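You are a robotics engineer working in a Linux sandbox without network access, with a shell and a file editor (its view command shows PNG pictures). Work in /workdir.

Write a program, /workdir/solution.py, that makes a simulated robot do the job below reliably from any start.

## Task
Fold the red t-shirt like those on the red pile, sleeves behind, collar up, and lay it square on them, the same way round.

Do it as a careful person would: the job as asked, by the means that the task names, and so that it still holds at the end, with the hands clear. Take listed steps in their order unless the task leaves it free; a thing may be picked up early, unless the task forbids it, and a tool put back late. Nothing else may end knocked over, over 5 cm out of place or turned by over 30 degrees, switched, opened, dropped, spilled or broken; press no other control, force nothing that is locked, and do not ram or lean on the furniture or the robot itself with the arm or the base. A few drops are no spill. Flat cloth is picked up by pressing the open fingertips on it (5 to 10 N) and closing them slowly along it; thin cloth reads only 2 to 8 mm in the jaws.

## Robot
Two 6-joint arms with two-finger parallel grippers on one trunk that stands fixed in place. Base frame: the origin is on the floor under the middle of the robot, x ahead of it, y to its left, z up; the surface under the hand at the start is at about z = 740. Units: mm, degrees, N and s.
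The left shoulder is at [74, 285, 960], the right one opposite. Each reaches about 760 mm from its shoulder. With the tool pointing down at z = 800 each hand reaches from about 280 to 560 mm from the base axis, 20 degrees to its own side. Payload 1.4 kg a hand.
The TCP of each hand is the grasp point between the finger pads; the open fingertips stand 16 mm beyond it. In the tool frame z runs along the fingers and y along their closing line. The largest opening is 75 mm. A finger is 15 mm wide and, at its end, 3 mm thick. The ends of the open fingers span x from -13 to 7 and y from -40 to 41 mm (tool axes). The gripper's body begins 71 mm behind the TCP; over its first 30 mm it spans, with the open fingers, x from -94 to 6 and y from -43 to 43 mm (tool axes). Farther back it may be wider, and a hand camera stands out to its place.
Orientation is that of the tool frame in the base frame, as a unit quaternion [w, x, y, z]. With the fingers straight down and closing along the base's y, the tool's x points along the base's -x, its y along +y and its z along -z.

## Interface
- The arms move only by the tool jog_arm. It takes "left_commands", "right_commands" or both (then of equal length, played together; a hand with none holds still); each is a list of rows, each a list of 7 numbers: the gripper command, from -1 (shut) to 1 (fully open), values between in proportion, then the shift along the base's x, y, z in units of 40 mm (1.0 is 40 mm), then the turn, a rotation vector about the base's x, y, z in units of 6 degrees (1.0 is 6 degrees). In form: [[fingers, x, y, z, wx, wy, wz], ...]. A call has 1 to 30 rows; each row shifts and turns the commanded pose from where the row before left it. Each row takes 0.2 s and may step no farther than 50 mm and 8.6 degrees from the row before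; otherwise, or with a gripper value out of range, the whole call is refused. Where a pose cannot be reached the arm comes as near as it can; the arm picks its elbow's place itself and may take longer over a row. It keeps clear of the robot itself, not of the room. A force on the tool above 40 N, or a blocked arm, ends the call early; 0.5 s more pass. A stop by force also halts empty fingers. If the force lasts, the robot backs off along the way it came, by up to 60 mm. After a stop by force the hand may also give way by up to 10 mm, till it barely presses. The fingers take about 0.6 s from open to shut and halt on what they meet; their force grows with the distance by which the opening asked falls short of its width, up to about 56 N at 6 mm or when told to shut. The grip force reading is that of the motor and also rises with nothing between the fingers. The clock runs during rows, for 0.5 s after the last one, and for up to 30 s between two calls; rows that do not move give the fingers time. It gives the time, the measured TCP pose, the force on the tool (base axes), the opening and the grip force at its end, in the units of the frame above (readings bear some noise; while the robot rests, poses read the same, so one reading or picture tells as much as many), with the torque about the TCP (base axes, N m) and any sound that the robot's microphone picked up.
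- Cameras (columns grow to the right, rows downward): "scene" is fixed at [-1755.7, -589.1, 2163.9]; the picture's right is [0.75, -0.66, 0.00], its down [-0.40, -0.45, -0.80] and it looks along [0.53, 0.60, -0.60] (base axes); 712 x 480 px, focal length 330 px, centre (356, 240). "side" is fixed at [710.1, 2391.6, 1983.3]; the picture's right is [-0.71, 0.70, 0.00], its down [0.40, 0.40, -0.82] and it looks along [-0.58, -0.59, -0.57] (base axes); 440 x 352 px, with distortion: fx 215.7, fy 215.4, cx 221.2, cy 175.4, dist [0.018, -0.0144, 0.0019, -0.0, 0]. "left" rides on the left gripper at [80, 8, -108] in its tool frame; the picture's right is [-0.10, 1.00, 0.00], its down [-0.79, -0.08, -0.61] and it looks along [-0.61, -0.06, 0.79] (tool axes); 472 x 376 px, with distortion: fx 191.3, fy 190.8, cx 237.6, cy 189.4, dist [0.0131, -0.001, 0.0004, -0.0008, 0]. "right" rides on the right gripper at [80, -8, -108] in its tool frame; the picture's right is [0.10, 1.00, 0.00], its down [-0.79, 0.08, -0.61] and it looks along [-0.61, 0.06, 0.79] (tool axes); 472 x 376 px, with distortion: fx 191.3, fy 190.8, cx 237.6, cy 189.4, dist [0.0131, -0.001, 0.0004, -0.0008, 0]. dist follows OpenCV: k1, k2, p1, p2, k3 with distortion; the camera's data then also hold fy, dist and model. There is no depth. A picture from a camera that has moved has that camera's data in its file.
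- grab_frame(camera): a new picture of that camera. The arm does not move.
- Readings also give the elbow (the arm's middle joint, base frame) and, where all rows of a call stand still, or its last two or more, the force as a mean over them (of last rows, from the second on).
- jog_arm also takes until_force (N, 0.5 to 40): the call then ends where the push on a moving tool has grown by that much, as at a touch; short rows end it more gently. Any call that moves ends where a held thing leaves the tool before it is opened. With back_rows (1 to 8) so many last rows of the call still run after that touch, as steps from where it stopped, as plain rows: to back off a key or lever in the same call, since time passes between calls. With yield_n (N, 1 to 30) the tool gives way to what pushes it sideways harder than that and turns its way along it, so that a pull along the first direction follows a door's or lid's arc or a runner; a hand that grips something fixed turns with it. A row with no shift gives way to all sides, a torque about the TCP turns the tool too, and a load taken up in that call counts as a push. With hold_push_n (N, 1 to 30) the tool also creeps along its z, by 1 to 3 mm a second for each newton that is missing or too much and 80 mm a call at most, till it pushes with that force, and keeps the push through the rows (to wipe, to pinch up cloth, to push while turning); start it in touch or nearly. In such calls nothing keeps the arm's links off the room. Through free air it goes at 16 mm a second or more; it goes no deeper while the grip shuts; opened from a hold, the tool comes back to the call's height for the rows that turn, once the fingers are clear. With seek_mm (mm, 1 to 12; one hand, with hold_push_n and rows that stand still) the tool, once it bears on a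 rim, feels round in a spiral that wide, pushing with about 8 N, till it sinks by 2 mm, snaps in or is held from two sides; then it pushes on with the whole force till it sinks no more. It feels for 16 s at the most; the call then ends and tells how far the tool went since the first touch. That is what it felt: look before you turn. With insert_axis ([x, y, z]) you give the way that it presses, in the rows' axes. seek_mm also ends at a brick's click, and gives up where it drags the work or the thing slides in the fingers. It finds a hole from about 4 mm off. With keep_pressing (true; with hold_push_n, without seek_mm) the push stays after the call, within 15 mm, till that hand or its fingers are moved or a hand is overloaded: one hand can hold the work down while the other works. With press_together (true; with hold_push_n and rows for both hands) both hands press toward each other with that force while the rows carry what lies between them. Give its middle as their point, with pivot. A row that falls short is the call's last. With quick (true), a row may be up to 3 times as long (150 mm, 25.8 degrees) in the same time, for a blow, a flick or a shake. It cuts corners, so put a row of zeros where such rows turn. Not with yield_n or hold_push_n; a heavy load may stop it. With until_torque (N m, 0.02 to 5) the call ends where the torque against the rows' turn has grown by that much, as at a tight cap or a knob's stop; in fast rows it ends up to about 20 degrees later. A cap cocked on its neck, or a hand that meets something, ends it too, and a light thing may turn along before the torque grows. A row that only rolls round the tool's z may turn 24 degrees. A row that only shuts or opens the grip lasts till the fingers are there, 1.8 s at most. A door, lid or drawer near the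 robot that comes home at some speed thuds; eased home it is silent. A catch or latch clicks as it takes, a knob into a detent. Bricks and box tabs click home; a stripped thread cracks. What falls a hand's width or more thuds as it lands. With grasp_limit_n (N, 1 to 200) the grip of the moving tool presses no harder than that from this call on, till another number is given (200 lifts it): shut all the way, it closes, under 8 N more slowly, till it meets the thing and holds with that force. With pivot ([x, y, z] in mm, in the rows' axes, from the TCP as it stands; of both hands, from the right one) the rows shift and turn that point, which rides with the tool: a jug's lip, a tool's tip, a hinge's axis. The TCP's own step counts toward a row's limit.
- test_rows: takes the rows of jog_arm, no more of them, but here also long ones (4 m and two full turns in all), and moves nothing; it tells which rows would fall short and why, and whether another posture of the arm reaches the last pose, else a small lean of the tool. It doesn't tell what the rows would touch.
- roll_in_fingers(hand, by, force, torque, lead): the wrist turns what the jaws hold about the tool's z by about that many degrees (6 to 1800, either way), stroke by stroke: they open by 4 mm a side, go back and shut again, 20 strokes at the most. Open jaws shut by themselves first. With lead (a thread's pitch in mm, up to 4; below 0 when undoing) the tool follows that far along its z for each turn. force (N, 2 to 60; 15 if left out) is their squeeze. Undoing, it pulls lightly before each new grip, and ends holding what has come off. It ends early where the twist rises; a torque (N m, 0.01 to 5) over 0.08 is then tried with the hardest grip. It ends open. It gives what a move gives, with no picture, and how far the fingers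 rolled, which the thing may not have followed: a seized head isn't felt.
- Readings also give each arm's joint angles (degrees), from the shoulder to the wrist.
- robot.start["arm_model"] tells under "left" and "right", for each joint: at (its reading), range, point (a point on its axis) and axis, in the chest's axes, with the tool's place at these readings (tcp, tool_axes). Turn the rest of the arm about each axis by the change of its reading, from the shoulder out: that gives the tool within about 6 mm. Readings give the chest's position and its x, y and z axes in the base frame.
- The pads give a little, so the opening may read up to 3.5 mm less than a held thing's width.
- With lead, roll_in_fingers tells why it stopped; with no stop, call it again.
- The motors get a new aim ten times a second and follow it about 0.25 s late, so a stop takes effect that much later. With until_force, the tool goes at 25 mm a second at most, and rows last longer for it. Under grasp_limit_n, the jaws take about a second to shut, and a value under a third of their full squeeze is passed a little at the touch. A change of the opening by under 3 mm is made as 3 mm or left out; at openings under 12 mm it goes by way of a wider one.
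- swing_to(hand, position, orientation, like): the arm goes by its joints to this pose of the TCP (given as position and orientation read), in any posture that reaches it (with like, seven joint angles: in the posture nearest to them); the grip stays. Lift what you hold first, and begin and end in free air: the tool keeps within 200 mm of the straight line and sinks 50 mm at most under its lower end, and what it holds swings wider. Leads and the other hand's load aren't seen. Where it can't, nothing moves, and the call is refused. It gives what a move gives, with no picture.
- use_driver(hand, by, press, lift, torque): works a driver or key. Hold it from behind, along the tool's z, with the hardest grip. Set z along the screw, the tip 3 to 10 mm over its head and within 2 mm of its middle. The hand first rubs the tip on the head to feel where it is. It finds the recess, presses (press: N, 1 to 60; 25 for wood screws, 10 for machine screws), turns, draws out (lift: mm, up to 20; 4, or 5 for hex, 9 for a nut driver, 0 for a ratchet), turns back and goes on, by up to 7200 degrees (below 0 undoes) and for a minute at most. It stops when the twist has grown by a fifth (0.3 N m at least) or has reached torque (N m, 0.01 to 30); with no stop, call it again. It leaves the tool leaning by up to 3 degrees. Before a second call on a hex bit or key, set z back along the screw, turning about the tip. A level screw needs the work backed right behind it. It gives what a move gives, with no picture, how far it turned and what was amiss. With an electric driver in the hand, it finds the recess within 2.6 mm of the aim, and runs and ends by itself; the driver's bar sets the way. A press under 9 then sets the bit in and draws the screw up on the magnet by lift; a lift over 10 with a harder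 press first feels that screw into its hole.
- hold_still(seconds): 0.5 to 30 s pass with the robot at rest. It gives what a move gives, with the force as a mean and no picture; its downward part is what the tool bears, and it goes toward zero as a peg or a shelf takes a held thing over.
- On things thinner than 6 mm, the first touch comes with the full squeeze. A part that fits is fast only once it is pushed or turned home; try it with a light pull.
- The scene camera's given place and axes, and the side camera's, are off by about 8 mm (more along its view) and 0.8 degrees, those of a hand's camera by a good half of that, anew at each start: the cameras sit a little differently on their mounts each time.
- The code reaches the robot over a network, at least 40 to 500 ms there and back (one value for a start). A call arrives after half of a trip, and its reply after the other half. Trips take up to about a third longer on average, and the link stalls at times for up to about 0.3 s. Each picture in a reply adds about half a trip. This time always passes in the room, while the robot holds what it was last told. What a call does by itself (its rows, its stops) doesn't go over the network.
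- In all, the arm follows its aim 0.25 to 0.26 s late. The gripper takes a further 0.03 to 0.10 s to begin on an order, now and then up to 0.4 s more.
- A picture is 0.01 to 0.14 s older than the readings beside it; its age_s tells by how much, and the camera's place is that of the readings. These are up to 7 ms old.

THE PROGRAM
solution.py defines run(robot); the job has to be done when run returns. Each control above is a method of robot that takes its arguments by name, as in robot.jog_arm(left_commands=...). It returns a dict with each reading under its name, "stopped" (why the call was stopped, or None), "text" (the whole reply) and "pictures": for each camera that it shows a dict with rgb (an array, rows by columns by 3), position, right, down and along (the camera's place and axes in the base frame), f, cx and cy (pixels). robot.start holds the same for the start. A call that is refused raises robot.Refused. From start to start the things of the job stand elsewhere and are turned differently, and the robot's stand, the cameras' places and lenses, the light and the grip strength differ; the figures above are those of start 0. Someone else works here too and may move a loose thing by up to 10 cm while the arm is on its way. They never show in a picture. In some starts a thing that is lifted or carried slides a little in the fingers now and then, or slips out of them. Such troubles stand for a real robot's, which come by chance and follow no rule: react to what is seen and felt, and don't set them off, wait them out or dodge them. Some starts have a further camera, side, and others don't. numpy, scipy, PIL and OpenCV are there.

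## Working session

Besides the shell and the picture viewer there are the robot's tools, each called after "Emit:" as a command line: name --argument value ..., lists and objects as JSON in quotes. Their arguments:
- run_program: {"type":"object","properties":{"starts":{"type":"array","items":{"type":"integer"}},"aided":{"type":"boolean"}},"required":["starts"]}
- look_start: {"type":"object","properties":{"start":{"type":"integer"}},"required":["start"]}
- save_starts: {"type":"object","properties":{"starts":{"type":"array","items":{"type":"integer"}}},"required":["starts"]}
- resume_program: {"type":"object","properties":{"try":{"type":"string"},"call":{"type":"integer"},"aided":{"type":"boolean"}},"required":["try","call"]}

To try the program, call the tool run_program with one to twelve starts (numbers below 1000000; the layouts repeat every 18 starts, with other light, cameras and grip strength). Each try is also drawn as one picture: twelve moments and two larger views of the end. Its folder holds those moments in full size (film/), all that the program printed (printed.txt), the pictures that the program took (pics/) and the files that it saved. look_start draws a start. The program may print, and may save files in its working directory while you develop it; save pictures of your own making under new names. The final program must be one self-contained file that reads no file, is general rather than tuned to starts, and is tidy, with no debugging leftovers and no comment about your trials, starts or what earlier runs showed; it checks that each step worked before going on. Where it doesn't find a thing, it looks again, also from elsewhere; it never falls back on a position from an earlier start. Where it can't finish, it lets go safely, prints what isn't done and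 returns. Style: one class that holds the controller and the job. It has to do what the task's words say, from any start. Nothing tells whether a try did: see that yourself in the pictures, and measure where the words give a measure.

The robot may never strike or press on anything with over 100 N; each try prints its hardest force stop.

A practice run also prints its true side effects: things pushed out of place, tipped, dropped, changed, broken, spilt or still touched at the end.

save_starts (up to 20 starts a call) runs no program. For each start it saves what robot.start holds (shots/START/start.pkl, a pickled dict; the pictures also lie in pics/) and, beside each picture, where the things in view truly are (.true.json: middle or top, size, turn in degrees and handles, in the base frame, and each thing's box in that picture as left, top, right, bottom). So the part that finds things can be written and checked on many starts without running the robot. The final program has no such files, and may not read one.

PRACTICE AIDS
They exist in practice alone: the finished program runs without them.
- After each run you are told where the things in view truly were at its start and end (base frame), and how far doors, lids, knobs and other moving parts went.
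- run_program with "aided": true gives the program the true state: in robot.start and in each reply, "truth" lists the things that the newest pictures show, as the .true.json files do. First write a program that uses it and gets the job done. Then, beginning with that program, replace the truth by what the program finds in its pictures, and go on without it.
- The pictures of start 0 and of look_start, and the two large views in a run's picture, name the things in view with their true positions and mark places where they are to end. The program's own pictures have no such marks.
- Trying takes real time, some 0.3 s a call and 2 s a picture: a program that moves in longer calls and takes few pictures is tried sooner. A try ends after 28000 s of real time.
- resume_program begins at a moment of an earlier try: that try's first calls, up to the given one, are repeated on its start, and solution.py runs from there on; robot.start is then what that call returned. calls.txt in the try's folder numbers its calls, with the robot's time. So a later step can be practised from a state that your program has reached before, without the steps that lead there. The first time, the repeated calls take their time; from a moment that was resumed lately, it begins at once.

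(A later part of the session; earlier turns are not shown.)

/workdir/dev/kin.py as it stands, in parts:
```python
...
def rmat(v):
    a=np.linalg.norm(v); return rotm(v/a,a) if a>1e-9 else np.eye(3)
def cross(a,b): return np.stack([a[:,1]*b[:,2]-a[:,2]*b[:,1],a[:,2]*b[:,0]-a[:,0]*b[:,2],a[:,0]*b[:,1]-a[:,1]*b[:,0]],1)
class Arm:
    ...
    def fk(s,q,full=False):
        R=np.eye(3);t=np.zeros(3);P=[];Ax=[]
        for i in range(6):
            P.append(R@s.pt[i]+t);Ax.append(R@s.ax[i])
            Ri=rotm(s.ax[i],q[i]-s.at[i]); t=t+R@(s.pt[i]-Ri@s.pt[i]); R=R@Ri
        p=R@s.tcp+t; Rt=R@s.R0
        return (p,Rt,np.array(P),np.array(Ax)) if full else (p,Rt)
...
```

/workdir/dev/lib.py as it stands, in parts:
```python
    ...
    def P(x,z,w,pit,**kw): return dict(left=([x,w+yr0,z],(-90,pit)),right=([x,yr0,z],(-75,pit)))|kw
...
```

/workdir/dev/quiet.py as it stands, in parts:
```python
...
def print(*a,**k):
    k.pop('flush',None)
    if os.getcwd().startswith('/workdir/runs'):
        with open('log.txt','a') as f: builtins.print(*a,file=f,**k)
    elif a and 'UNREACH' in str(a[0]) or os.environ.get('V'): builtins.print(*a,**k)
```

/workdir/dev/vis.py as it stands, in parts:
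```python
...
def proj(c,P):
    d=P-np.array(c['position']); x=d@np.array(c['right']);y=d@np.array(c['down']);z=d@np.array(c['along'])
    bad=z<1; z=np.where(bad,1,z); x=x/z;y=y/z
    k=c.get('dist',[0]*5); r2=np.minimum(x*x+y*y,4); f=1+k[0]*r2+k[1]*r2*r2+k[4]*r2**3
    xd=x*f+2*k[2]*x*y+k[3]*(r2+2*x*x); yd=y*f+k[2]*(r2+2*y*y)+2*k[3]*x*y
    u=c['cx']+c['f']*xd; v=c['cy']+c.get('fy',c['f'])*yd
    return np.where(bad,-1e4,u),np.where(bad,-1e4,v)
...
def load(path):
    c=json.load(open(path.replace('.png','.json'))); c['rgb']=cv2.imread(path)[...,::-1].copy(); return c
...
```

View /workdir/v/a.png

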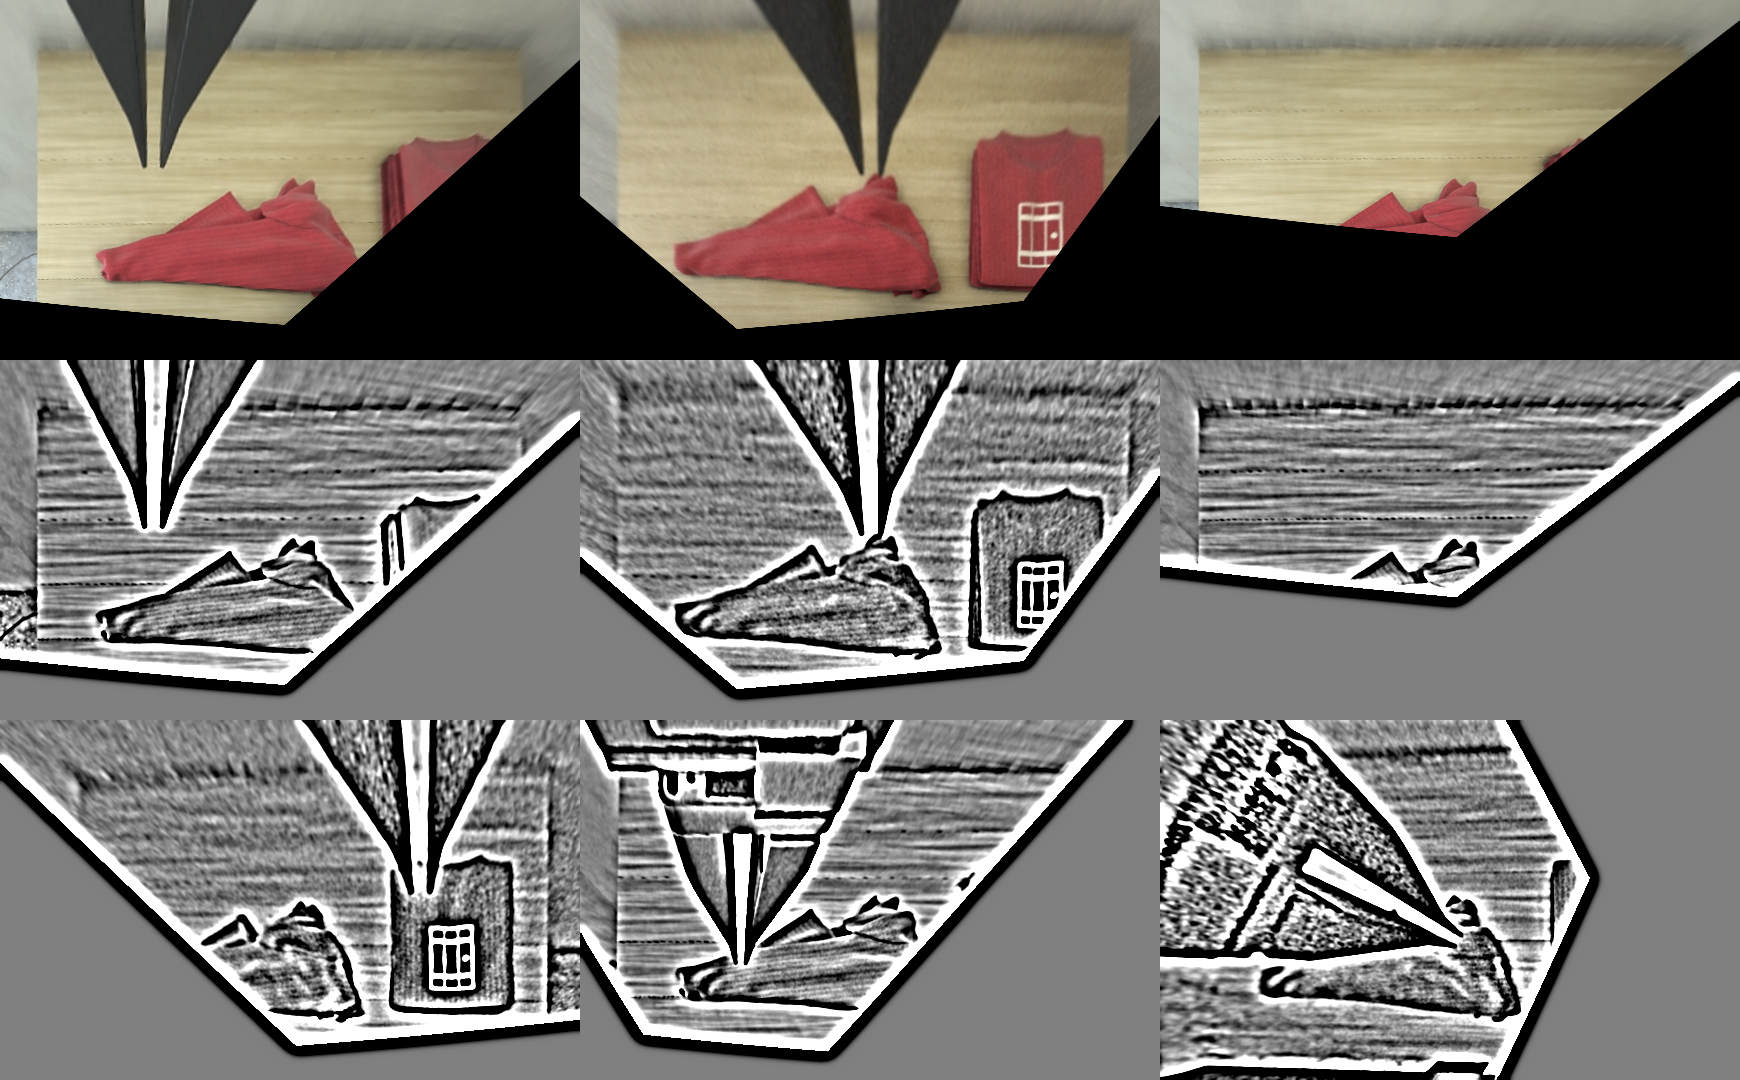

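```bash
cd /workdir/dev; cat > ba.py <<'E'
import sys,pickle,time
from vis import *
from kin import *
def skew(v): return np.array([[0,-v[2],v[1]],[v[2],0,-v[0]],[-v[1],v[0],0]])
def moved(c,xi):
    R=rmat(xi[:3]); return c|{k:R@A(c[k]) for k in('right','down','along')}|{'position':A(c['position'])+xi[3:]}
def layers(c):
    L=np.log(c['rgb'].astype('f4')+6); S=cv2.GaussianBlur(L,(0,0),1)
    a=S[...,0]-S[...,1]; b=S[...,1]-S[...,2]; g=L.mean(2)
    red=a>.55
    cand=(~red)&(b>.17)&(S.mean(2)>4.3)
    a0,b0,g0=np.median(a[cand]),np.median(b[cand]),np.median(g[cand])
    wood=(np.abs(a-a0)<.11)&(np.abs(b-b0)<.15)&(S.mean(2)>g0-.55)
    near=cv2.dilate(red.astype('u1'),np.ones((7,7)))>0
    known=wood|red|(near&(S.mean(2)>g0-1)&(a>a0-.05))
    return np.dstack([np.clip((a-.3)/.5,0,1),g,cv2.erode(wood.astype('u1'),np.ones((3,3))),known]).astype('f4')
def solve(pics,B,prior,stages=((8,24,0,4),(6,12,0,4),(4,6,.3,4),(3,3,1,5),(2.5,2,1,4)),verbose=True,th=None):
    N=len(pics); Ls=[layers(c) for c in pics]; th=np.zeros(B.shape[2]) if th is None else th.copy(); Bf=B.reshape(N*6,-1)
    for res,sig,tex,its in stages:
        xs=np.arange(860,230,-res); ys=np.arange(600,-700,-res); X=np.stack(np.broadcast_arrays(xs[:,None],ys[None],740.),-1)
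        blur=lambda im,s:cv2.GaussianBlur(im,(0,0),s/res)
        for it in range(its):
            I=[];W=[];D=[]
            for c,L,b in zip(pics,Ls,B):
                c=moved(c,b@th); r=(X-c['position']).astype('f4'); d=np.linalg.norm(r,axis=2)
                def samp(z):
                    u,v=proj(c,X+z*Z); return cv2.remap(L,(u-.5).astype('f4'),(v-.5).astype('f4'),cv2.INTER_LINEAR)
                o=samp(0); o2=samp(7)
                q=np.clip(-r[...,2]/d*(400/d)**2,0,1)
                k=blur(o2[...,3],sig); f0=blur(o2[...,0]*o2[...,3],sig)/(k+1e-3); w0=q*np.clip(k*5-4,0,1)
                m=(o[...,2]>.99).astype('f4'); k1=blur(m,sig); k2=blur(m,sig*4)
                f1=blur(o[...,1]*m,sig)/(k1+1e-3)-blur(o[...,1]*m,sig*4)/(k2+1e-3); w1=q*np.clip(k1*5-4,0,1)*tex
                I.append([f0/.12,f1/.012]); W.append([w0*(1 if not tex else .15),w1]); D.append(r)
            I=np.array(I,'f4');W=np.array(W,'f4'); Hh=np.zeros((6*N,6*N)); gg=np.zeros(6*N); rep=[]
            for ch in range(2 if tex else 1):
                i,w=I[:,ch],W[:,ch]; M=(i*w).sum(0)/(w.sum(0)+1e-6); e=i-M; rep.append(np.sqrt((w*e*e).sum()/w.sum()))
                w=w/(1+e*e); S=w.sum(0)+1e-6; M=(i*w).sum(0)/S; e=i-M
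                gi=np.gradient(i,-res,axis=(1,2)); gx,gy=[(g*w).sum(0)/S for g in gi]
                sel=((w>.02).sum(0)>1)&(np.hypot(gx,gy)>.01); gx=gx[sel];gy=gy[sel]; G=[]
                for n in range(N):
                    r=D[n][sel]; g=np.stack([gx,gy,-(gx*r[:,0]+gy*r[:,1])/r[:,2]],1); J=-np.hstack([cross(r,g),g]); wj=J*w[n][sel][:,None]
                    k=(res/sig)**2/12
                    Hh[6*n:6*n+6,6*n:6*n+6]+=k*wj.T@J; gg[6*n:6*n+6]+=k*wj.T@e[n][sel]; G.append(wj)
                G=np.hstack(G).astype('f8'); Hh-=k*G.T@(G/S[sel][:,None])
            step=-np.linalg.solve(Bf.T@Hh@Bf+np.diag(prior**-2.),Bf.T@gg+th/prior**2); th+=step*1.3
        if verbose: s=(Bf@step).reshape(N,6); print(res,sig,np.round(rep,3).tolist(),'step',round(np.degrees(np.abs(s[:,:3]).max()),3),round(np.abs(s[:,3:]).max(),2),flush=True)
    return th,I,W
def jointmodel(model,h,c,q,nsag=1):
    arm=Arm(model[h]); q=np.radians(A(q)[Arm.K]); p,R,P,Ax=arm.fk(q,True); C=A(c['position'])
    J=np.vstack([Ax.T,cross(Ax,C-P).T])
    com=[(P[1]+P[2])/2,(P[2]+P[3])/2,P[4],p-R[:,2]*110]; ms=[1.2,1.,.5,.8]; first=[1,2,4,5]
    tq=A([sum(m*np.cross(cc-P[j],-Z)@Ax[j] for m,cc,f in zip(ms,com,first) if f>=j) for j in range(6)])*.0098
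    mount=np.block([[R,np.zeros((3,3))],[np.zeros((3,3)),R]])
    return J,tq,mount
if __name__=='__main__':
    model,d=pickle.load(open(f'/workdir/runs/016_start{sys.argv[1]}/cal.pkl','rb')); d=[x for k,x in enumerate(d) if k not in(4,5,8,9)]
    N=len(d); B=np.zeros((N,6,36+6*N)); pr=np.r_[np.tile(np.r_[np.radians([1.5,1.5,1.5,2,2,2]),np.radians([.2,.2,.3,1,1,1]),np.radians([.4]*3),[3]*3],2),np.tile(np.r_[np.radians([.5]*3),[3]*3],N)]
    for n,(h,c,q,*_) in enumerate(d):
        J,tq,mount=jointmodel(model,h,c,q); o=18*(h=='right'); B[n,:,o:o+18]=np.hstack([J,J*tq,mount]); B[n,:,36+6*n:42+6*n]=np.eye(6)
    t=time.time(); th,I,W=solve([x[1] for x in d],B,pr); print(time.time()-t)
    np.set_printoptions(precision=2)
    for o in(0,18): print('off',np.degrees(th[o:o+6]),'sag',np.degrees(th[o+6:o+12]),'mount',np.degrees(th[o+12:o+15]),th[o+15:o+18])
    for n in list(range(0,N,2))+list(range(1,N,2)):
        x=B[n]@th; r=th[36+6*n:42+6*n]; print(d[n][0][0],A(d[n][3]).round(),np.degrees(x[:3]),x[3:].round(1),'res',np.degrees(r[:3]),r[3:].round(1))
    pickle.dump((d,[B[n]@th for n in range(N)]),open(f'/tmp/ba{sys.argv[1]}.pkl','wb'))
    M=[(I[:,k]*W[:,k]).sum(0)/(W[:,k].sum(0)+1e-6) for k in(0,1)]
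    im=np.dstack([np.clip(128+M[1]*40+M[0]*12,0,255)]+[np.clip(128+M[1]*40-M[0]*10,0,255)]*2).astype('u1'); im=cv2.resize(im,None,fx=2.5,fy=2.5,interpolation=cv2.INTER_CUBIC)
    for t in d[1][5]:
        if 'neck' in t:
            for p in t['own_corners']+[t['neck']]: cv2.circle(im,(int(600-p[1]+1),int(860-p[0]+1)),3,(0,0,255),-1)
    cv2.imwrite('/workdir/v/a.png',im[...,::-1])
E
python ba.py 3
```

```text
8 24 [0.3100000023841858] step 0.022 0.06
6 12 [0.39399999380111694] step 0.025 0.21
4 6 [0.5099999904632568, 0.7089999914169312] step 0.051 0.18
3 3 [0.6230000257492065, 0.6029999852180481] step 0.008 0.09
2.5 2 [0.6700000166893005, 0.6190000176429749] step 0.006 0.13
47.00016498565674
off [-0.22 -0.04  0.48 -1.7  -0.65 -0.97] sag [ 0.   -0.01  0.03  0.06  0.45  0.03] mount [-0.3   0.07  0.15] [ 0.62 -2.92  1.13]
off [-0.65  1.1   0.16 -0.83 -1.34 -0.89] sag [ 0.   -0.02  0.04  0.4   0.74 -0.  ] mount [-0.06 -0.45 -0.02] [-2.24 -0.2   2.56]
l [ 278.  280. 1063.] [-0.23 -1.03 -1.07] [ 3.2 -2.5 -5.1] res [-0.05 -0.   -0.11] [-0.3 -1.1  0.2]
l [ 214.  280. 1019.] [-0.42 -1.12 -0.85] [ 2.7 -1.7 -6.2] res [-0.06 -0.1   0.08] [-0.  -0.1 -0.4]
l [ 401.  278. 1108.] [-0.07 -0.91 -1.04] [ 4.7 -1.7 -3.9] res [-0.21  0.13 -0.1 ] [ 0.4 -0.8  0.2]
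l [ 279.  134. 1066.] [-0.12 -0.64 -0.91] [ 1.6 -4.2 -5.1] res [0.48 0.   0.03] [-1.2 -1.3 -0.9]
l [303. 252. 899.] [-0.41 -1.1  -0.98] [ 1.2 -1.3 -6.1] res [ 0.11 -0.1  -0.07] [-0.  -0.2 -0.5]
l [401. 380. 950.] [-0.46 -1.63 -1.03] [ 1.1  0.  -5.6] res [-0.03 -0.13 -0.12] [ 0.3 -0.6  0. ]
l [403. 382. 861.] [-0.62 -1.8  -0.86] [-0.3  2.2 -3.8] res [-0.04 -0.23  0.06] [-0.4  1.1  0.5]
l [521. 381. 900.] [-0.49 -1.56 -0.97] [ 1.   3.  -3.6] res [-0.06 -0.05  0.05] [-0.   1.4  0.3]
l [ 400.  330. 1018.] [-0.34 -1.04 -1.1 ] [ 3.7 -1.4 -4.6] res [-0.28  0.14 -0.15] [ 0.9 -1.1  0.9]
l [401. 202. 982.] [-0.91 -0.83 -0.74] [ 4.  1. -2.] res [-0.18 -0.16  0.14] [0.1 1.5 0.3]
l [518. 202. 881.] [-0.11 -0.91 -1.1 ] [ 3.3 -0.3 -5. ] res [ 0.14  0.14 -0.14] [ 0.6  0.4 -0.5]
l [300. 171. 862.] [-0.37 -0.85 -0.8 ] [ 0.8  0.5 -5.6] res [ 0.36 -0.05  0.11] [-0.2  1.9 -0.7]
l [ 282.  278. 1058.] [-0.27 -1.05 -1.08] [ 3.1 -1.8 -5.4] res [-0.09 -0.02 -0.12] [-0.2 -0.4 -0.2]
r [ 278. -120. 1064.] [0.19 0.68 0.41] [ 7.4  1.  -6.5] res [-0.29 -0.02 -0.06] [-0.4  0.4 -0.6]
r [ 216. -122. 1022.] [0.24 0.53 0.11] [ 6.4  0.8 -8.1] res [-0.34 -0.19 -0.16] [-0.4 -0.1 -2. ]
r [ 402. -119. 1111.] [0.03 0.75 0.97] [ 8.4 -0.4 -6.8] res [-0.25  0.    0.24] [-0.3  0.3 -0.5]
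r [ 278. -403. 1065.] [ 2.08 -0.74  0.77] [ 5.5 -5.4 -8.6] res [ 0.69 -0.36  0.19] [-1.7 -1.  -1.1]
r [ 298. -302.  903.] [ 1.92 -0.23  0.31] [ 4.2 -5.3 -7.7] res [ 0.51 -0.23  0.05] [ 0.2 -2.7  0.2]
r [ 400. -201.  951.] [1.64 0.76 0.03] [  4.3   1.1 -11.1] res [-0.01 -0.03 -0.24] [-1.2  1.2  0.7]
r [ 402. -200.  864.] [ 1.62  1.11 -0.02] [  2.3  -0.3 -12.2] res [-0.08 -0.03 -0.29] [-0.1 -0.4  0.6]
r [ 517. -198.  902.] [1.51 1.19 0.66] [  4.1   0.3 -12.9] res [-0.06  0.1   0.04] [-0.1  0.8  0.9]
r [ 402. -149. 1016.] [0.74 0.64 0.32] [ 7.6 -0.9 -7.6] res [-0.12  0.12 -0.13] [0.1 1.2 0.5]
r [ 399. -199.  978.] [0.7  0.83 0.42] [ 3.1 -5.3 -6.3] res [0.17 0.08 0.16] [-0.2 -0.8  1. ]
r [ 517. -200.  883.] [1.04 0.01 0.79] [  7.1  -4.3 -10.9] res [ 0.1  -0.28  0.23] [ 2.5  0.3 -1.5]
r [ 298. -132.  858.] [0.72 0.51 0.24] [ 6.6 -2.2 -7.1] res [-0.15 -0.04 -0.01] [2.4 0.3 0.1]
r [ 279. -119. 1065.] [0.2  0.7  0.44] [ 7.2  0.7 -6.8] res [-0.27 -0.   -0.03] [-0.6  0.1 -0.9]
```

View /workdir/v/a.png

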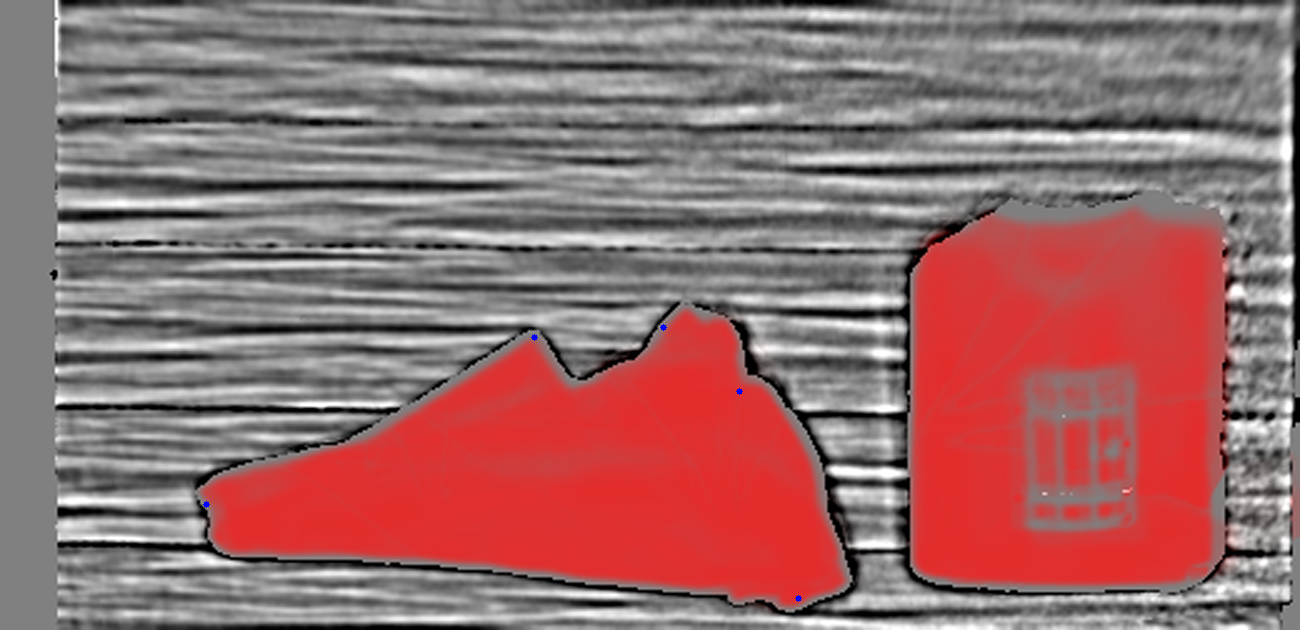

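```bash
cd /workdir/dev; for s in 9 12; do (OMP_NUM_THREADS=1 python ba.py $s > /tmp/o$s.txt &) ; done; sleep 75; OMP_NUM_THREADS=1 python ba.py 7 > /tmp/o7.txt; for s in 9 12 7; do tail -30 /tmp/o$s.txt | awk 'NR<=4 || NR==5 || NR==7 || NR==8|| NR==11 || NR==14|| NR==18 || NR==20 || NR==21 || NR==24|| NR==27'; done
```

```text
2.5 2 [0.609000027179718, 0.6209999918937683] step 0.004 0.07
38.35295343399048
off [ 1.29 -0.41 -0.17 -0.74  0.46 -1.03] sag [ 0.    0.01 -0.02  0.13  0.33  0.04] mount [ 0.04 -0.1   0.09] [ 3.46 -1.02 -3.23]
off [-1.67  0.18  0.41  0.9  -1.25  1.92] sag [0.   0.01 0.11 0.68 0.46 0.02] mount [ 0.01 -0.17  0.11] [ 2.89 -1.05  2.18]
l [ 280.  281. 1062.] [ 0.48 -1.53 -2.42] [-2.2 -1.4  2.6] res [-0.07 -0.05 -0.13] [ 1.  -0.4  0.1]
l [ 399.  279. 1109.] [ 0.6  -1.33 -2.35] [-3.9 -3.9  2.8] res [-0.22  0.08 -0.27] [-0.1 -0.6  0.1]
l [ 279.  131. 1066.] [ 0.15 -1.57 -2.22] [-5.9 -2.8  2.2] res [ 0.3  -0.03  0.07] [ 0.3 -1.3 -0.5]
l [401. 382. 863.] [ 0.4  -1.32 -2.28] [ 7.1 -1.9  8.5] res [-0.   -0.12  0.13] [-0.2  1.9  1.1]
l [402. 202. 982.] [ 0.37 -1.64 -2.31] [ -3.8 -10.3   4.5] res [-0.04 -0.29  0.1 ] [ 0.5 -0.1 -0.3]
r [ 280. -120. 1064.] [-0.05  2.42 -3.42] [-1.8 -2.3 -3.3] res [-0.1   0.04  0.01] [-0.4 -1.2 -0.3]
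r [ 399. -119. 1111.] [ 0.66  2.48 -2.71] [-2.7 -3.7 -5.9] res [-0.04  0.05  0.23] [-1.9  0.1 -0.5]
r [ 280. -400. 1065.] [ 2.75  1.03 -3.23] [-8.9  2.7 -6.2] res [ 0.34 -0.19  0.14] [-1.2  0.7 -0.6]
r [ 401. -200.  862.] [ 0.65  2.38 -3.88] [ -7.5 -16.6  -8.7] res [-0.02 -0.06 -0.19] [ 0.7 -2.6 -0.1]
r [ 400. -199.  979.] [ 0.49  2.09 -3.62] [ 3.4 -4.  -5.6] res [ 0.01 -0.08  0.08] [-0.2  1.2 -0.2]
2.5 2 [0.6240000128746033, 0.5479999780654907] step 0.007 0.09
37.30842304229736
off [-1.93  0.17  0.43  2.21 -0.05  3.48] sag [ 0.   -0.    0.03  0.29  0.66  0.04] mount [-0.62  0.11 -0.09] [-0.4  -1.2   1.65]
off [ 1.9   0.75 -0.42 -0.07  0.71 -0.09] sag [ 0.   -0.02 -0.06  0.28  0.03 -0.02] mount [-0.26  0.15 -0.03] [-3.64  0.8   0.17]
l [ 280.  280. 1064.] [0.   3.12 5.5 ] [-6.6 -4.7 -0.1] res [-0.04  0.02 -0.05] [-0.8 -0.5 -0.4]
l [ 398.  278. 1108.] [-1.18  3.24  5.14] [-7.  -2.7 -1.3] res [-0.22  0.03 -0.22] [-0.8 -1.8  0.6]
l [ 280.  130. 1064.] [2.06 2.86 5.63] [-1.7 -1.  -1.3] res [0.45 0.1  0.08] [-1.8  0.1 -1.1]
l [400. 381. 861.] [-0.6   2.12  5.64] [-21.4  12.3  -5.8] res [-0.1  -0.22  0.13] [0.5 1.7 0.7]
l [402. 201. 982.] [0.51 3.23 5.74] [ 7.9 12.3 -5. ] res [-0.13 -0.01  0.19] [-0.3  1.5  0.1]
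r [ 280. -120. 1063.] [-0.51 -0.41  1.91] [ 0.8  6.3 -1.1] res [-0.19 -0.11 -0.02] [-0.4  0.4 -0.9]
r [ 398. -119. 1110.] [-0.57 -0.19  2.05] [-0.7  9.9  0.5] res [-0.18 -0.02  0.22] [-1.   1.5  0.1]
r [ 280. -400. 1064.] [0.26 0.25 2.06] [8.1 0.9 0.9] res [ 0.68 -0.15  0.15] [-1.5 -1.8 -0.5]
r [ 401. -200.  862.] [-0.95 -0.22  1.81] [ 0.6 14.1  1.1] res [-0.2  -0.11 -0.2 ] [-1.  -1.6  0.9]
r [ 400. -199.  979.] [-0.11 -0.66  2.21] [-3.   5.7 -0.7] res [ 0.38 -0.2   0.16] [-1.1 -1.1  1.1]
2.5 2 [0.7509999871253967, 0.5889999866485596] step 0.011 0.08
40.848472118377686
off [ 0.56 -0.33 -0.01 -1.27 -1.18 -1.82] sag [0.   0.01 0.05 0.21 0.32 0.02] mount [-0.18 -0.18 -0.04] [ 0.85  3.08 -0.86]
off [-0.68  0.03 -0.89  2.23  0.3   2.91] sag [ 0.   -0.02 -0.04  0.5   0.4  -0.  ] mount [ 0.09 -0.36  0.06] [ 4.24  1.29 -6.32]
l [ 279.  281. 1064.] [-0.73 -1.46 -2.65] [ 1.7  4.  -1.4] res [-0.06 -0.03 -0.13] [ 0.4 -0.5 -0.1]
l [ 399.  277. 1108.] [-0.09 -1.23 -2.7 ] [ 1.   2.1 -0.5] res [ 0.07  0.11 -0.1 ] [-0.4 -1.4 -0.3]
l [ 280.  131. 1067.] [-0.97 -0.69 -2.37] [ 0.   3.6 -1.3] res [0.14 0.06 0.1 ] [ 1.2 -0.2 -1.3]
l [400. 380. 863.] [-1.37 -1.73 -2.18] [11.3 -4.   0.7] res [-0.05 -0.13  0.17] [ 0.5 -0.1  1.4]
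l [400. 199. 982.] [-1.15 -0.72 -2.2 ] [-8.5 -4.9  3.4] res [-0.09 -0.    0.12] [-1.5 -0.6 -0. ]
r [ 281. -122. 1064.] [-0.66  0.49 -3.56] [-7.7  3.5 11.7] res [-0.19 -0.06  0.14] [0.1 1.4 0.1]
r [ 399. -121. 1112.] [ 0.37  0.66 -3.23] [-12.8   3.7   8.2] res [-0.04  0.04  0.25] [-1.8  3.2 -0.4]
r [ 276. -401. 1065.] [ 1.18  0.4  -3.52] [-10.3   7.5  11.3] res [ 0.42 -0.31  0.12] [ 1.7 -0.5 -0. ]
r [ 401. -200.  862.] [-0.21  0.73 -3.91] [ -7.9 -12.   14.5] res [-0.   -0.08 -0.26] [ 0.1 -2.6  1.9]
r [ 402. -198.  979.] [-0.75  0.67 -3.42] [ 5.   3.2 10.4] res [ 0.24 -0.08  0.22] [-0.2  1.9 -0.1]
```

```bash
cd /workdir/dev; cat > ba2.py <<'E'
from ba import *
S=sys.argv[1]
model,d0=pickle.load(open(f'/workdir/runs/016_start{S}/cal.pkl','rb'))
def fit(idx,stages):
    d=[d0[2*k+j] for k in idx for j in(0,1)]; N=len(d); n1=24
    B=np.zeros((N,6,2*n1+6*N)); pr=np.r_[np.tile(np.r_[np.radians([1.2,.7,.7,1.5,1.2,2]),np.radians([.01,.05,.1,.5,.5,.5]),np.radians([.01,.1,.1,.4,.4,.4]),np.radians([.3]*3),[2.5]*3],2),np.tile(np.r_[np.radians([.15]*3),[1]*3],N)]
    def blk(h,c,q): J,tq,mount=jointmodel(model,h,c,q); return np.hstack([J,J*tq,J*np.tanh(tq/.08),mount])
    for n,(h,c,q,*_) in enumerate(d):
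        o=n1*(h=='right'); B[n,:,o:o+n1]=blk(h,c,q); B[n,:,2*n1+6*n:2*n1+6+6*n]=np.eye(6)
    t=time.time(); th,I,W=solve([x[1] for x in d],B,pr,stages,verbose=False); print('time',round(time.time()-t,1))
    np.set_printoptions(precision=2)
    for o in(0,n1): print('off',np.degrees(th[o:o+6]),'sag',np.degrees(th[o+7:o+12]),'lash',np.degrees(th[o+13:o+18]),'mount',np.degrees(th[o+18:o+21]),th[o+21:o+24].round(1))
    r=th[2*n1:].reshape(N,6); print('res',np.degrees(r[:,:3]).std(0),r[:,3:].std(0))
    out=[]
    for h,c,q,p,*_ in d0:
        o=n1*(h=='right'); J,tq,_=jointmodel(model,h,c|{'position':p},q); out.append(J@(th[o:o+6]+th[o+6:o+12]*tq+th[o+12:o+18]*np.tanh(tq/.08)))
    return A(out),d,[B[n]@th for n in range(N)]
full,d,x=fit([0,1,3,5,6,7,8,9,10,11,12,13],((8,24,0,3),(6,12,0,3),(4,6,.3,4),(3,3,1,5)))
pickle.dump((d,x),open(f'/tmp/ba{S}.pkl','wb'))
sub,*_=fit([0,3,5,8,11,12],((10,24,0,3),(6,12,0,3),(4,6,.3,3),(3,3,1,4)))
np.set_printoptions(precision=1)
print('tcp err',full[[12,13,16,17,24,25],3:].tolist().__repr__()[:0],full[[12,13,16,17,24,25],3:].ravel()); print('sub-full',np.abs(sub-full)[:,3:].max(0),(sub-full)[:,3:].mean(0),np.degrees(np.abs(sub-full)[:,:3].max(0)))
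E
export OMP_NUM_THREADS=1; (python ba2.py 3 >/tmp/o3.txt; python ba2.py 9 >/tmp/o9.txt)& python ba2.py 12 >/tmp/o12.txt; python ba2.py 7 > /tmp/o7.txt; wait; cat /tmp/o{3,9,12,7}.txt
```

```text
time 20.4
off [-0.01 -0.04  0.61 -2.03 -0.75 -0.83] sag [ 0.    0.04  0.15 -0.15  0.02] lash [-0.    0.01  0.06  0.46  0.12] mount [-0.31  0.35  0.13] [ 0.  -3.5  0.5]
off [-0.63  1.14  0.   -0.6  -1.48 -0.85] sag [-0.01  0.03  0.41 -0.19 -0.01] lash [ 0.02  0.    0.08  0.39 -0.03] mount [-0.04 -0.35 -0.02] [-3.   0.3  3.5]
res [0.13 0.07 0.11] [0.49 0.63 0.33]
time 7.8
off [ 0.17  0.2   0.25 -1.59 -0.77 -0.7 ] sag [-0.01  0.03  0.05  0.01  0.02] lash [ 0.    0.01 -0.1   0.42  0.2 ] mount [-0.32  0.34  0.12] [-0.4 -3.5  1.1]
off [-0.78  1.15  0.06 -0.47 -1.52 -0.99] sag [-0.01 -0.02  0.31 -0.09 -0.01] lash [ 0.02  0.    0.05  0.4  -0.04] mount [-0.01 -0.33 -0.02] [-3.   0.1  3.1]
res [0.11 0.07 0.12] [0.42 0.33 0.31]
tcp err  [ 4.1 -1.4 -4.1  1.4  1.  -5.1  4.3 -2.9 -3.8 -0.5  1.  -8.1  4.1 -1.3 -2.9  0.2 -2.3 -8.4]
sub-full [1.2 1.8 1.3] [ 0.3 -0.9  0.5] [0.1 0.4 0.1]
time 20.2
off [ 1.46 -0.41  0.19 -1.47  0.46 -0.88] sag [ 0.03  0.03  0.19 -0.09  0.02] lash [-0.01  0.   -0.01  0.34  0.13] mount [0.08 0.05 0.07] [ 4.4 -1.2 -7.2]
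off [-1.63  0.17  0.32  1.27 -1.29  2.04] sag [0.02 0.04 0.51 0.05 0.01] lash [0.   0.01 0.13 0.23 0.05] mount [-0.   -0.08  0.08] [ 3.5 -1.2  2.9]
res [0.09 0.07 0.11] [0.59 0.66 0.36]
time 7.2
off [ 1.37 -0.26 -0.19 -0.97  0.42 -0.99] sag [ 0.01  0.02  0.04 -0.03  0.01] lash [-0.01 -0.   -0.03  0.29  0.09] mount [0.1  0.05 0.09] [ 4.4 -1.8 -5. ]
off [-1.64  0.23  0.44  1.17 -1.34  1.97] sag [ 0.01  0.02  0.44 -0.03 -0.  ] lash [ 0.    0.01  0.16  0.21 -0.02] mount [ 0.02 -0.12  0.06] [ 4.1 -0.9  2.7]
res [0.07 0.07 0.1 ] [0.72 0.6  0.34]
tcp err  [  3.7  -4.3  -1.2  -7.5  -1.5  -1.8   7.1  -7.8   0.2  -8.9  -9.1  -4.3   2.5  -9.9  -0.1  -7.  -10.1  -5.4]
sub-full [0.8 0.7 2.2] [0.  0.3 0.7] [0.1 0.2 0.1]
time 20.3
off [-1.76  0.02  0.43  2.3  -0.22  3.79] sag [0.01 0.04 0.32 0.01 0.03] lash [0.   0.01 0.08 0.41 0.23] mount [-0.7   0.36 -0.04] [-1.3 -1.6  2.5]
off [ 1.97  0.77 -0.37 -0.37  0.62 -0.1 ] sag [-0.01 -0.01  0.25 -0.29 -0.02] lash [ 0.02 -0.01  0.09  0.31 -0.08] mount [-0.29  0.39 -0.03] [-4.2  1.1 -0.8]
res [0.12 0.06 0.11] [0.53 0.8  0.44]
time 7.9
off [-1.39  0.19  0.46  2.07 -0.25  3.94] sag [0.   0.06 0.16 0.03 0.02] lash [0.   0.01 0.15 0.42 0.12] mount [-0.67  0.32 -0.05] [-1.2 -1.3  2.1]
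off [ 1.73  0.49 -0.07 -0.32  0.59 -0.2 ] sag [-0.   -0.02  0.26 -0.29  0.01] lash [ 0.01 -0.    0.05  0.25  0.07] mount [-0.28  0.29 -0.04] [-3.1  1.4 -0. ]
res [0.1  0.05 0.1 ] [0.43 0.43 0.51]
tcp err  [-10.9   6.8  -0.8   3.8   6.4  -1.7 -19.3   7.1  -3.8  -0.5  11.7  -2.3 -10.2  14.   -4.6  -0.9  13.8  -3.4]
sub-full [1.8 3.2 1.4] [-0.3 -1.9 -0.5] [0.1 0.2 0.3]
time 19.6
off [ 0.44 -0.34  0.22 -1.56 -1.26 -2.11] sag [ 0.02  0.04  0.23 -0.01  0.01] lash [-0.01  0.    0.04  0.2   0.03] mount [-0.21 -0.1  -0.08] [ 1.6  4.2 -3.6]
off [-0.61 -0.01 -0.44  1.32  0.22  3.14] sag [-0.    0.02  0.4  -0.08  0.  ] lash [-0.   -0.01  0.11  0.3   0.05] mount [ 0.12 -0.25  0.03] [  5.9   0.9 -11.6]
res [0.09 0.07 0.13] [0.6  0.68 0.42]
time 7.7
off [ 0.49 -0.08 -0.13 -1.13 -1.24 -2.12] sag [ 0.01  0.02  0.07  0.03 -0.01] lash [-0.   -0.   -0.06  0.2  -0.06] mount [-0.22 -0.06 -0.07] [ 1.1  3.8 -2.7]
off [-0.69 -0.07 -0.39  1.34  0.04  2.99] sag [-0.01  0.    0.29 -0.2   0.02] lash [-0.   -0.01  0.16  0.33  0.12] mount [ 0.11 -0.2   0.02] [ 6.1  1.2 -9.5]
res [0.06 0.07 0.11] [0.77 0.55 0.56]
tcp err  [ 3.9 -4.3 -1.5 -2.8 -0.8  2.2  6.8 -6.4 -1.5 -4.9 -4.9  1.8  2.9 -5.9 -0.4 -3.3 -4.5  1.4]
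sub-full [1.1 0.5 1.4] [ 0.1 -0.2  0.8] [0.2 0.3 0.1]
```

```bash
cd /workdir; ls; ls dev runs; cat mk; wc -l dev/*.py
```

```text
dev
mk
pics
runs
shots
solution.py
start0
v
dev:
ba.py
ba2.py
cal0.py
ctl.py
e.py
e13.py
exp1.py
fake.py
kin.py
last.py
lib.py
looks.py
model.py
ov.py
push.py
quiet.py
show.py
tv.py
vis.py

runs:
002_start0
003_start3
004_start0
005_start0
005_start12
005_start3
005_start8
006_start12
006_start3
006_start8
007_start12
007_start3
007_start8
008_start0
008_start12
008_start3
008_start8
009_start0
009_start1
009_start10
009_start12
009_start3
009_start5
009_start8
009_start9
010_start0
010_start10
010_start3
010_start8
011_start3
012_start0
013_start10
013_start12
013_start3
013_start8
014_start3
016_start12
016_start3
016_start7
016_start9
017_start10
017_start3
017_start5
017_start9
018_start8
cd /workdir; cat dev/kin.py dev/model.py dev/quiet.py dev/ctl.py dev/lib.py dev/push.py dev/e.py > solution.py; date
   71 dev/ba.py
   22 dev/ba2.py
   11 dev/cal0.py
   93 dev/ctl.py
   27 dev/e.py
   26 dev/e13.py
   31 dev/exp1.py
   40 dev/fake.py
   45 dev/kin.py
   10 dev/last.py
   49 dev/lib.py
   14 dev/looks.py
    1 dev/model.py
   10 dev/ov.py
   29 dev/push.py
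    6 dev/quiet.py
   16 dev/show.py
   12 dev/tv.py
   33 dev/vis.py
  546 total
```

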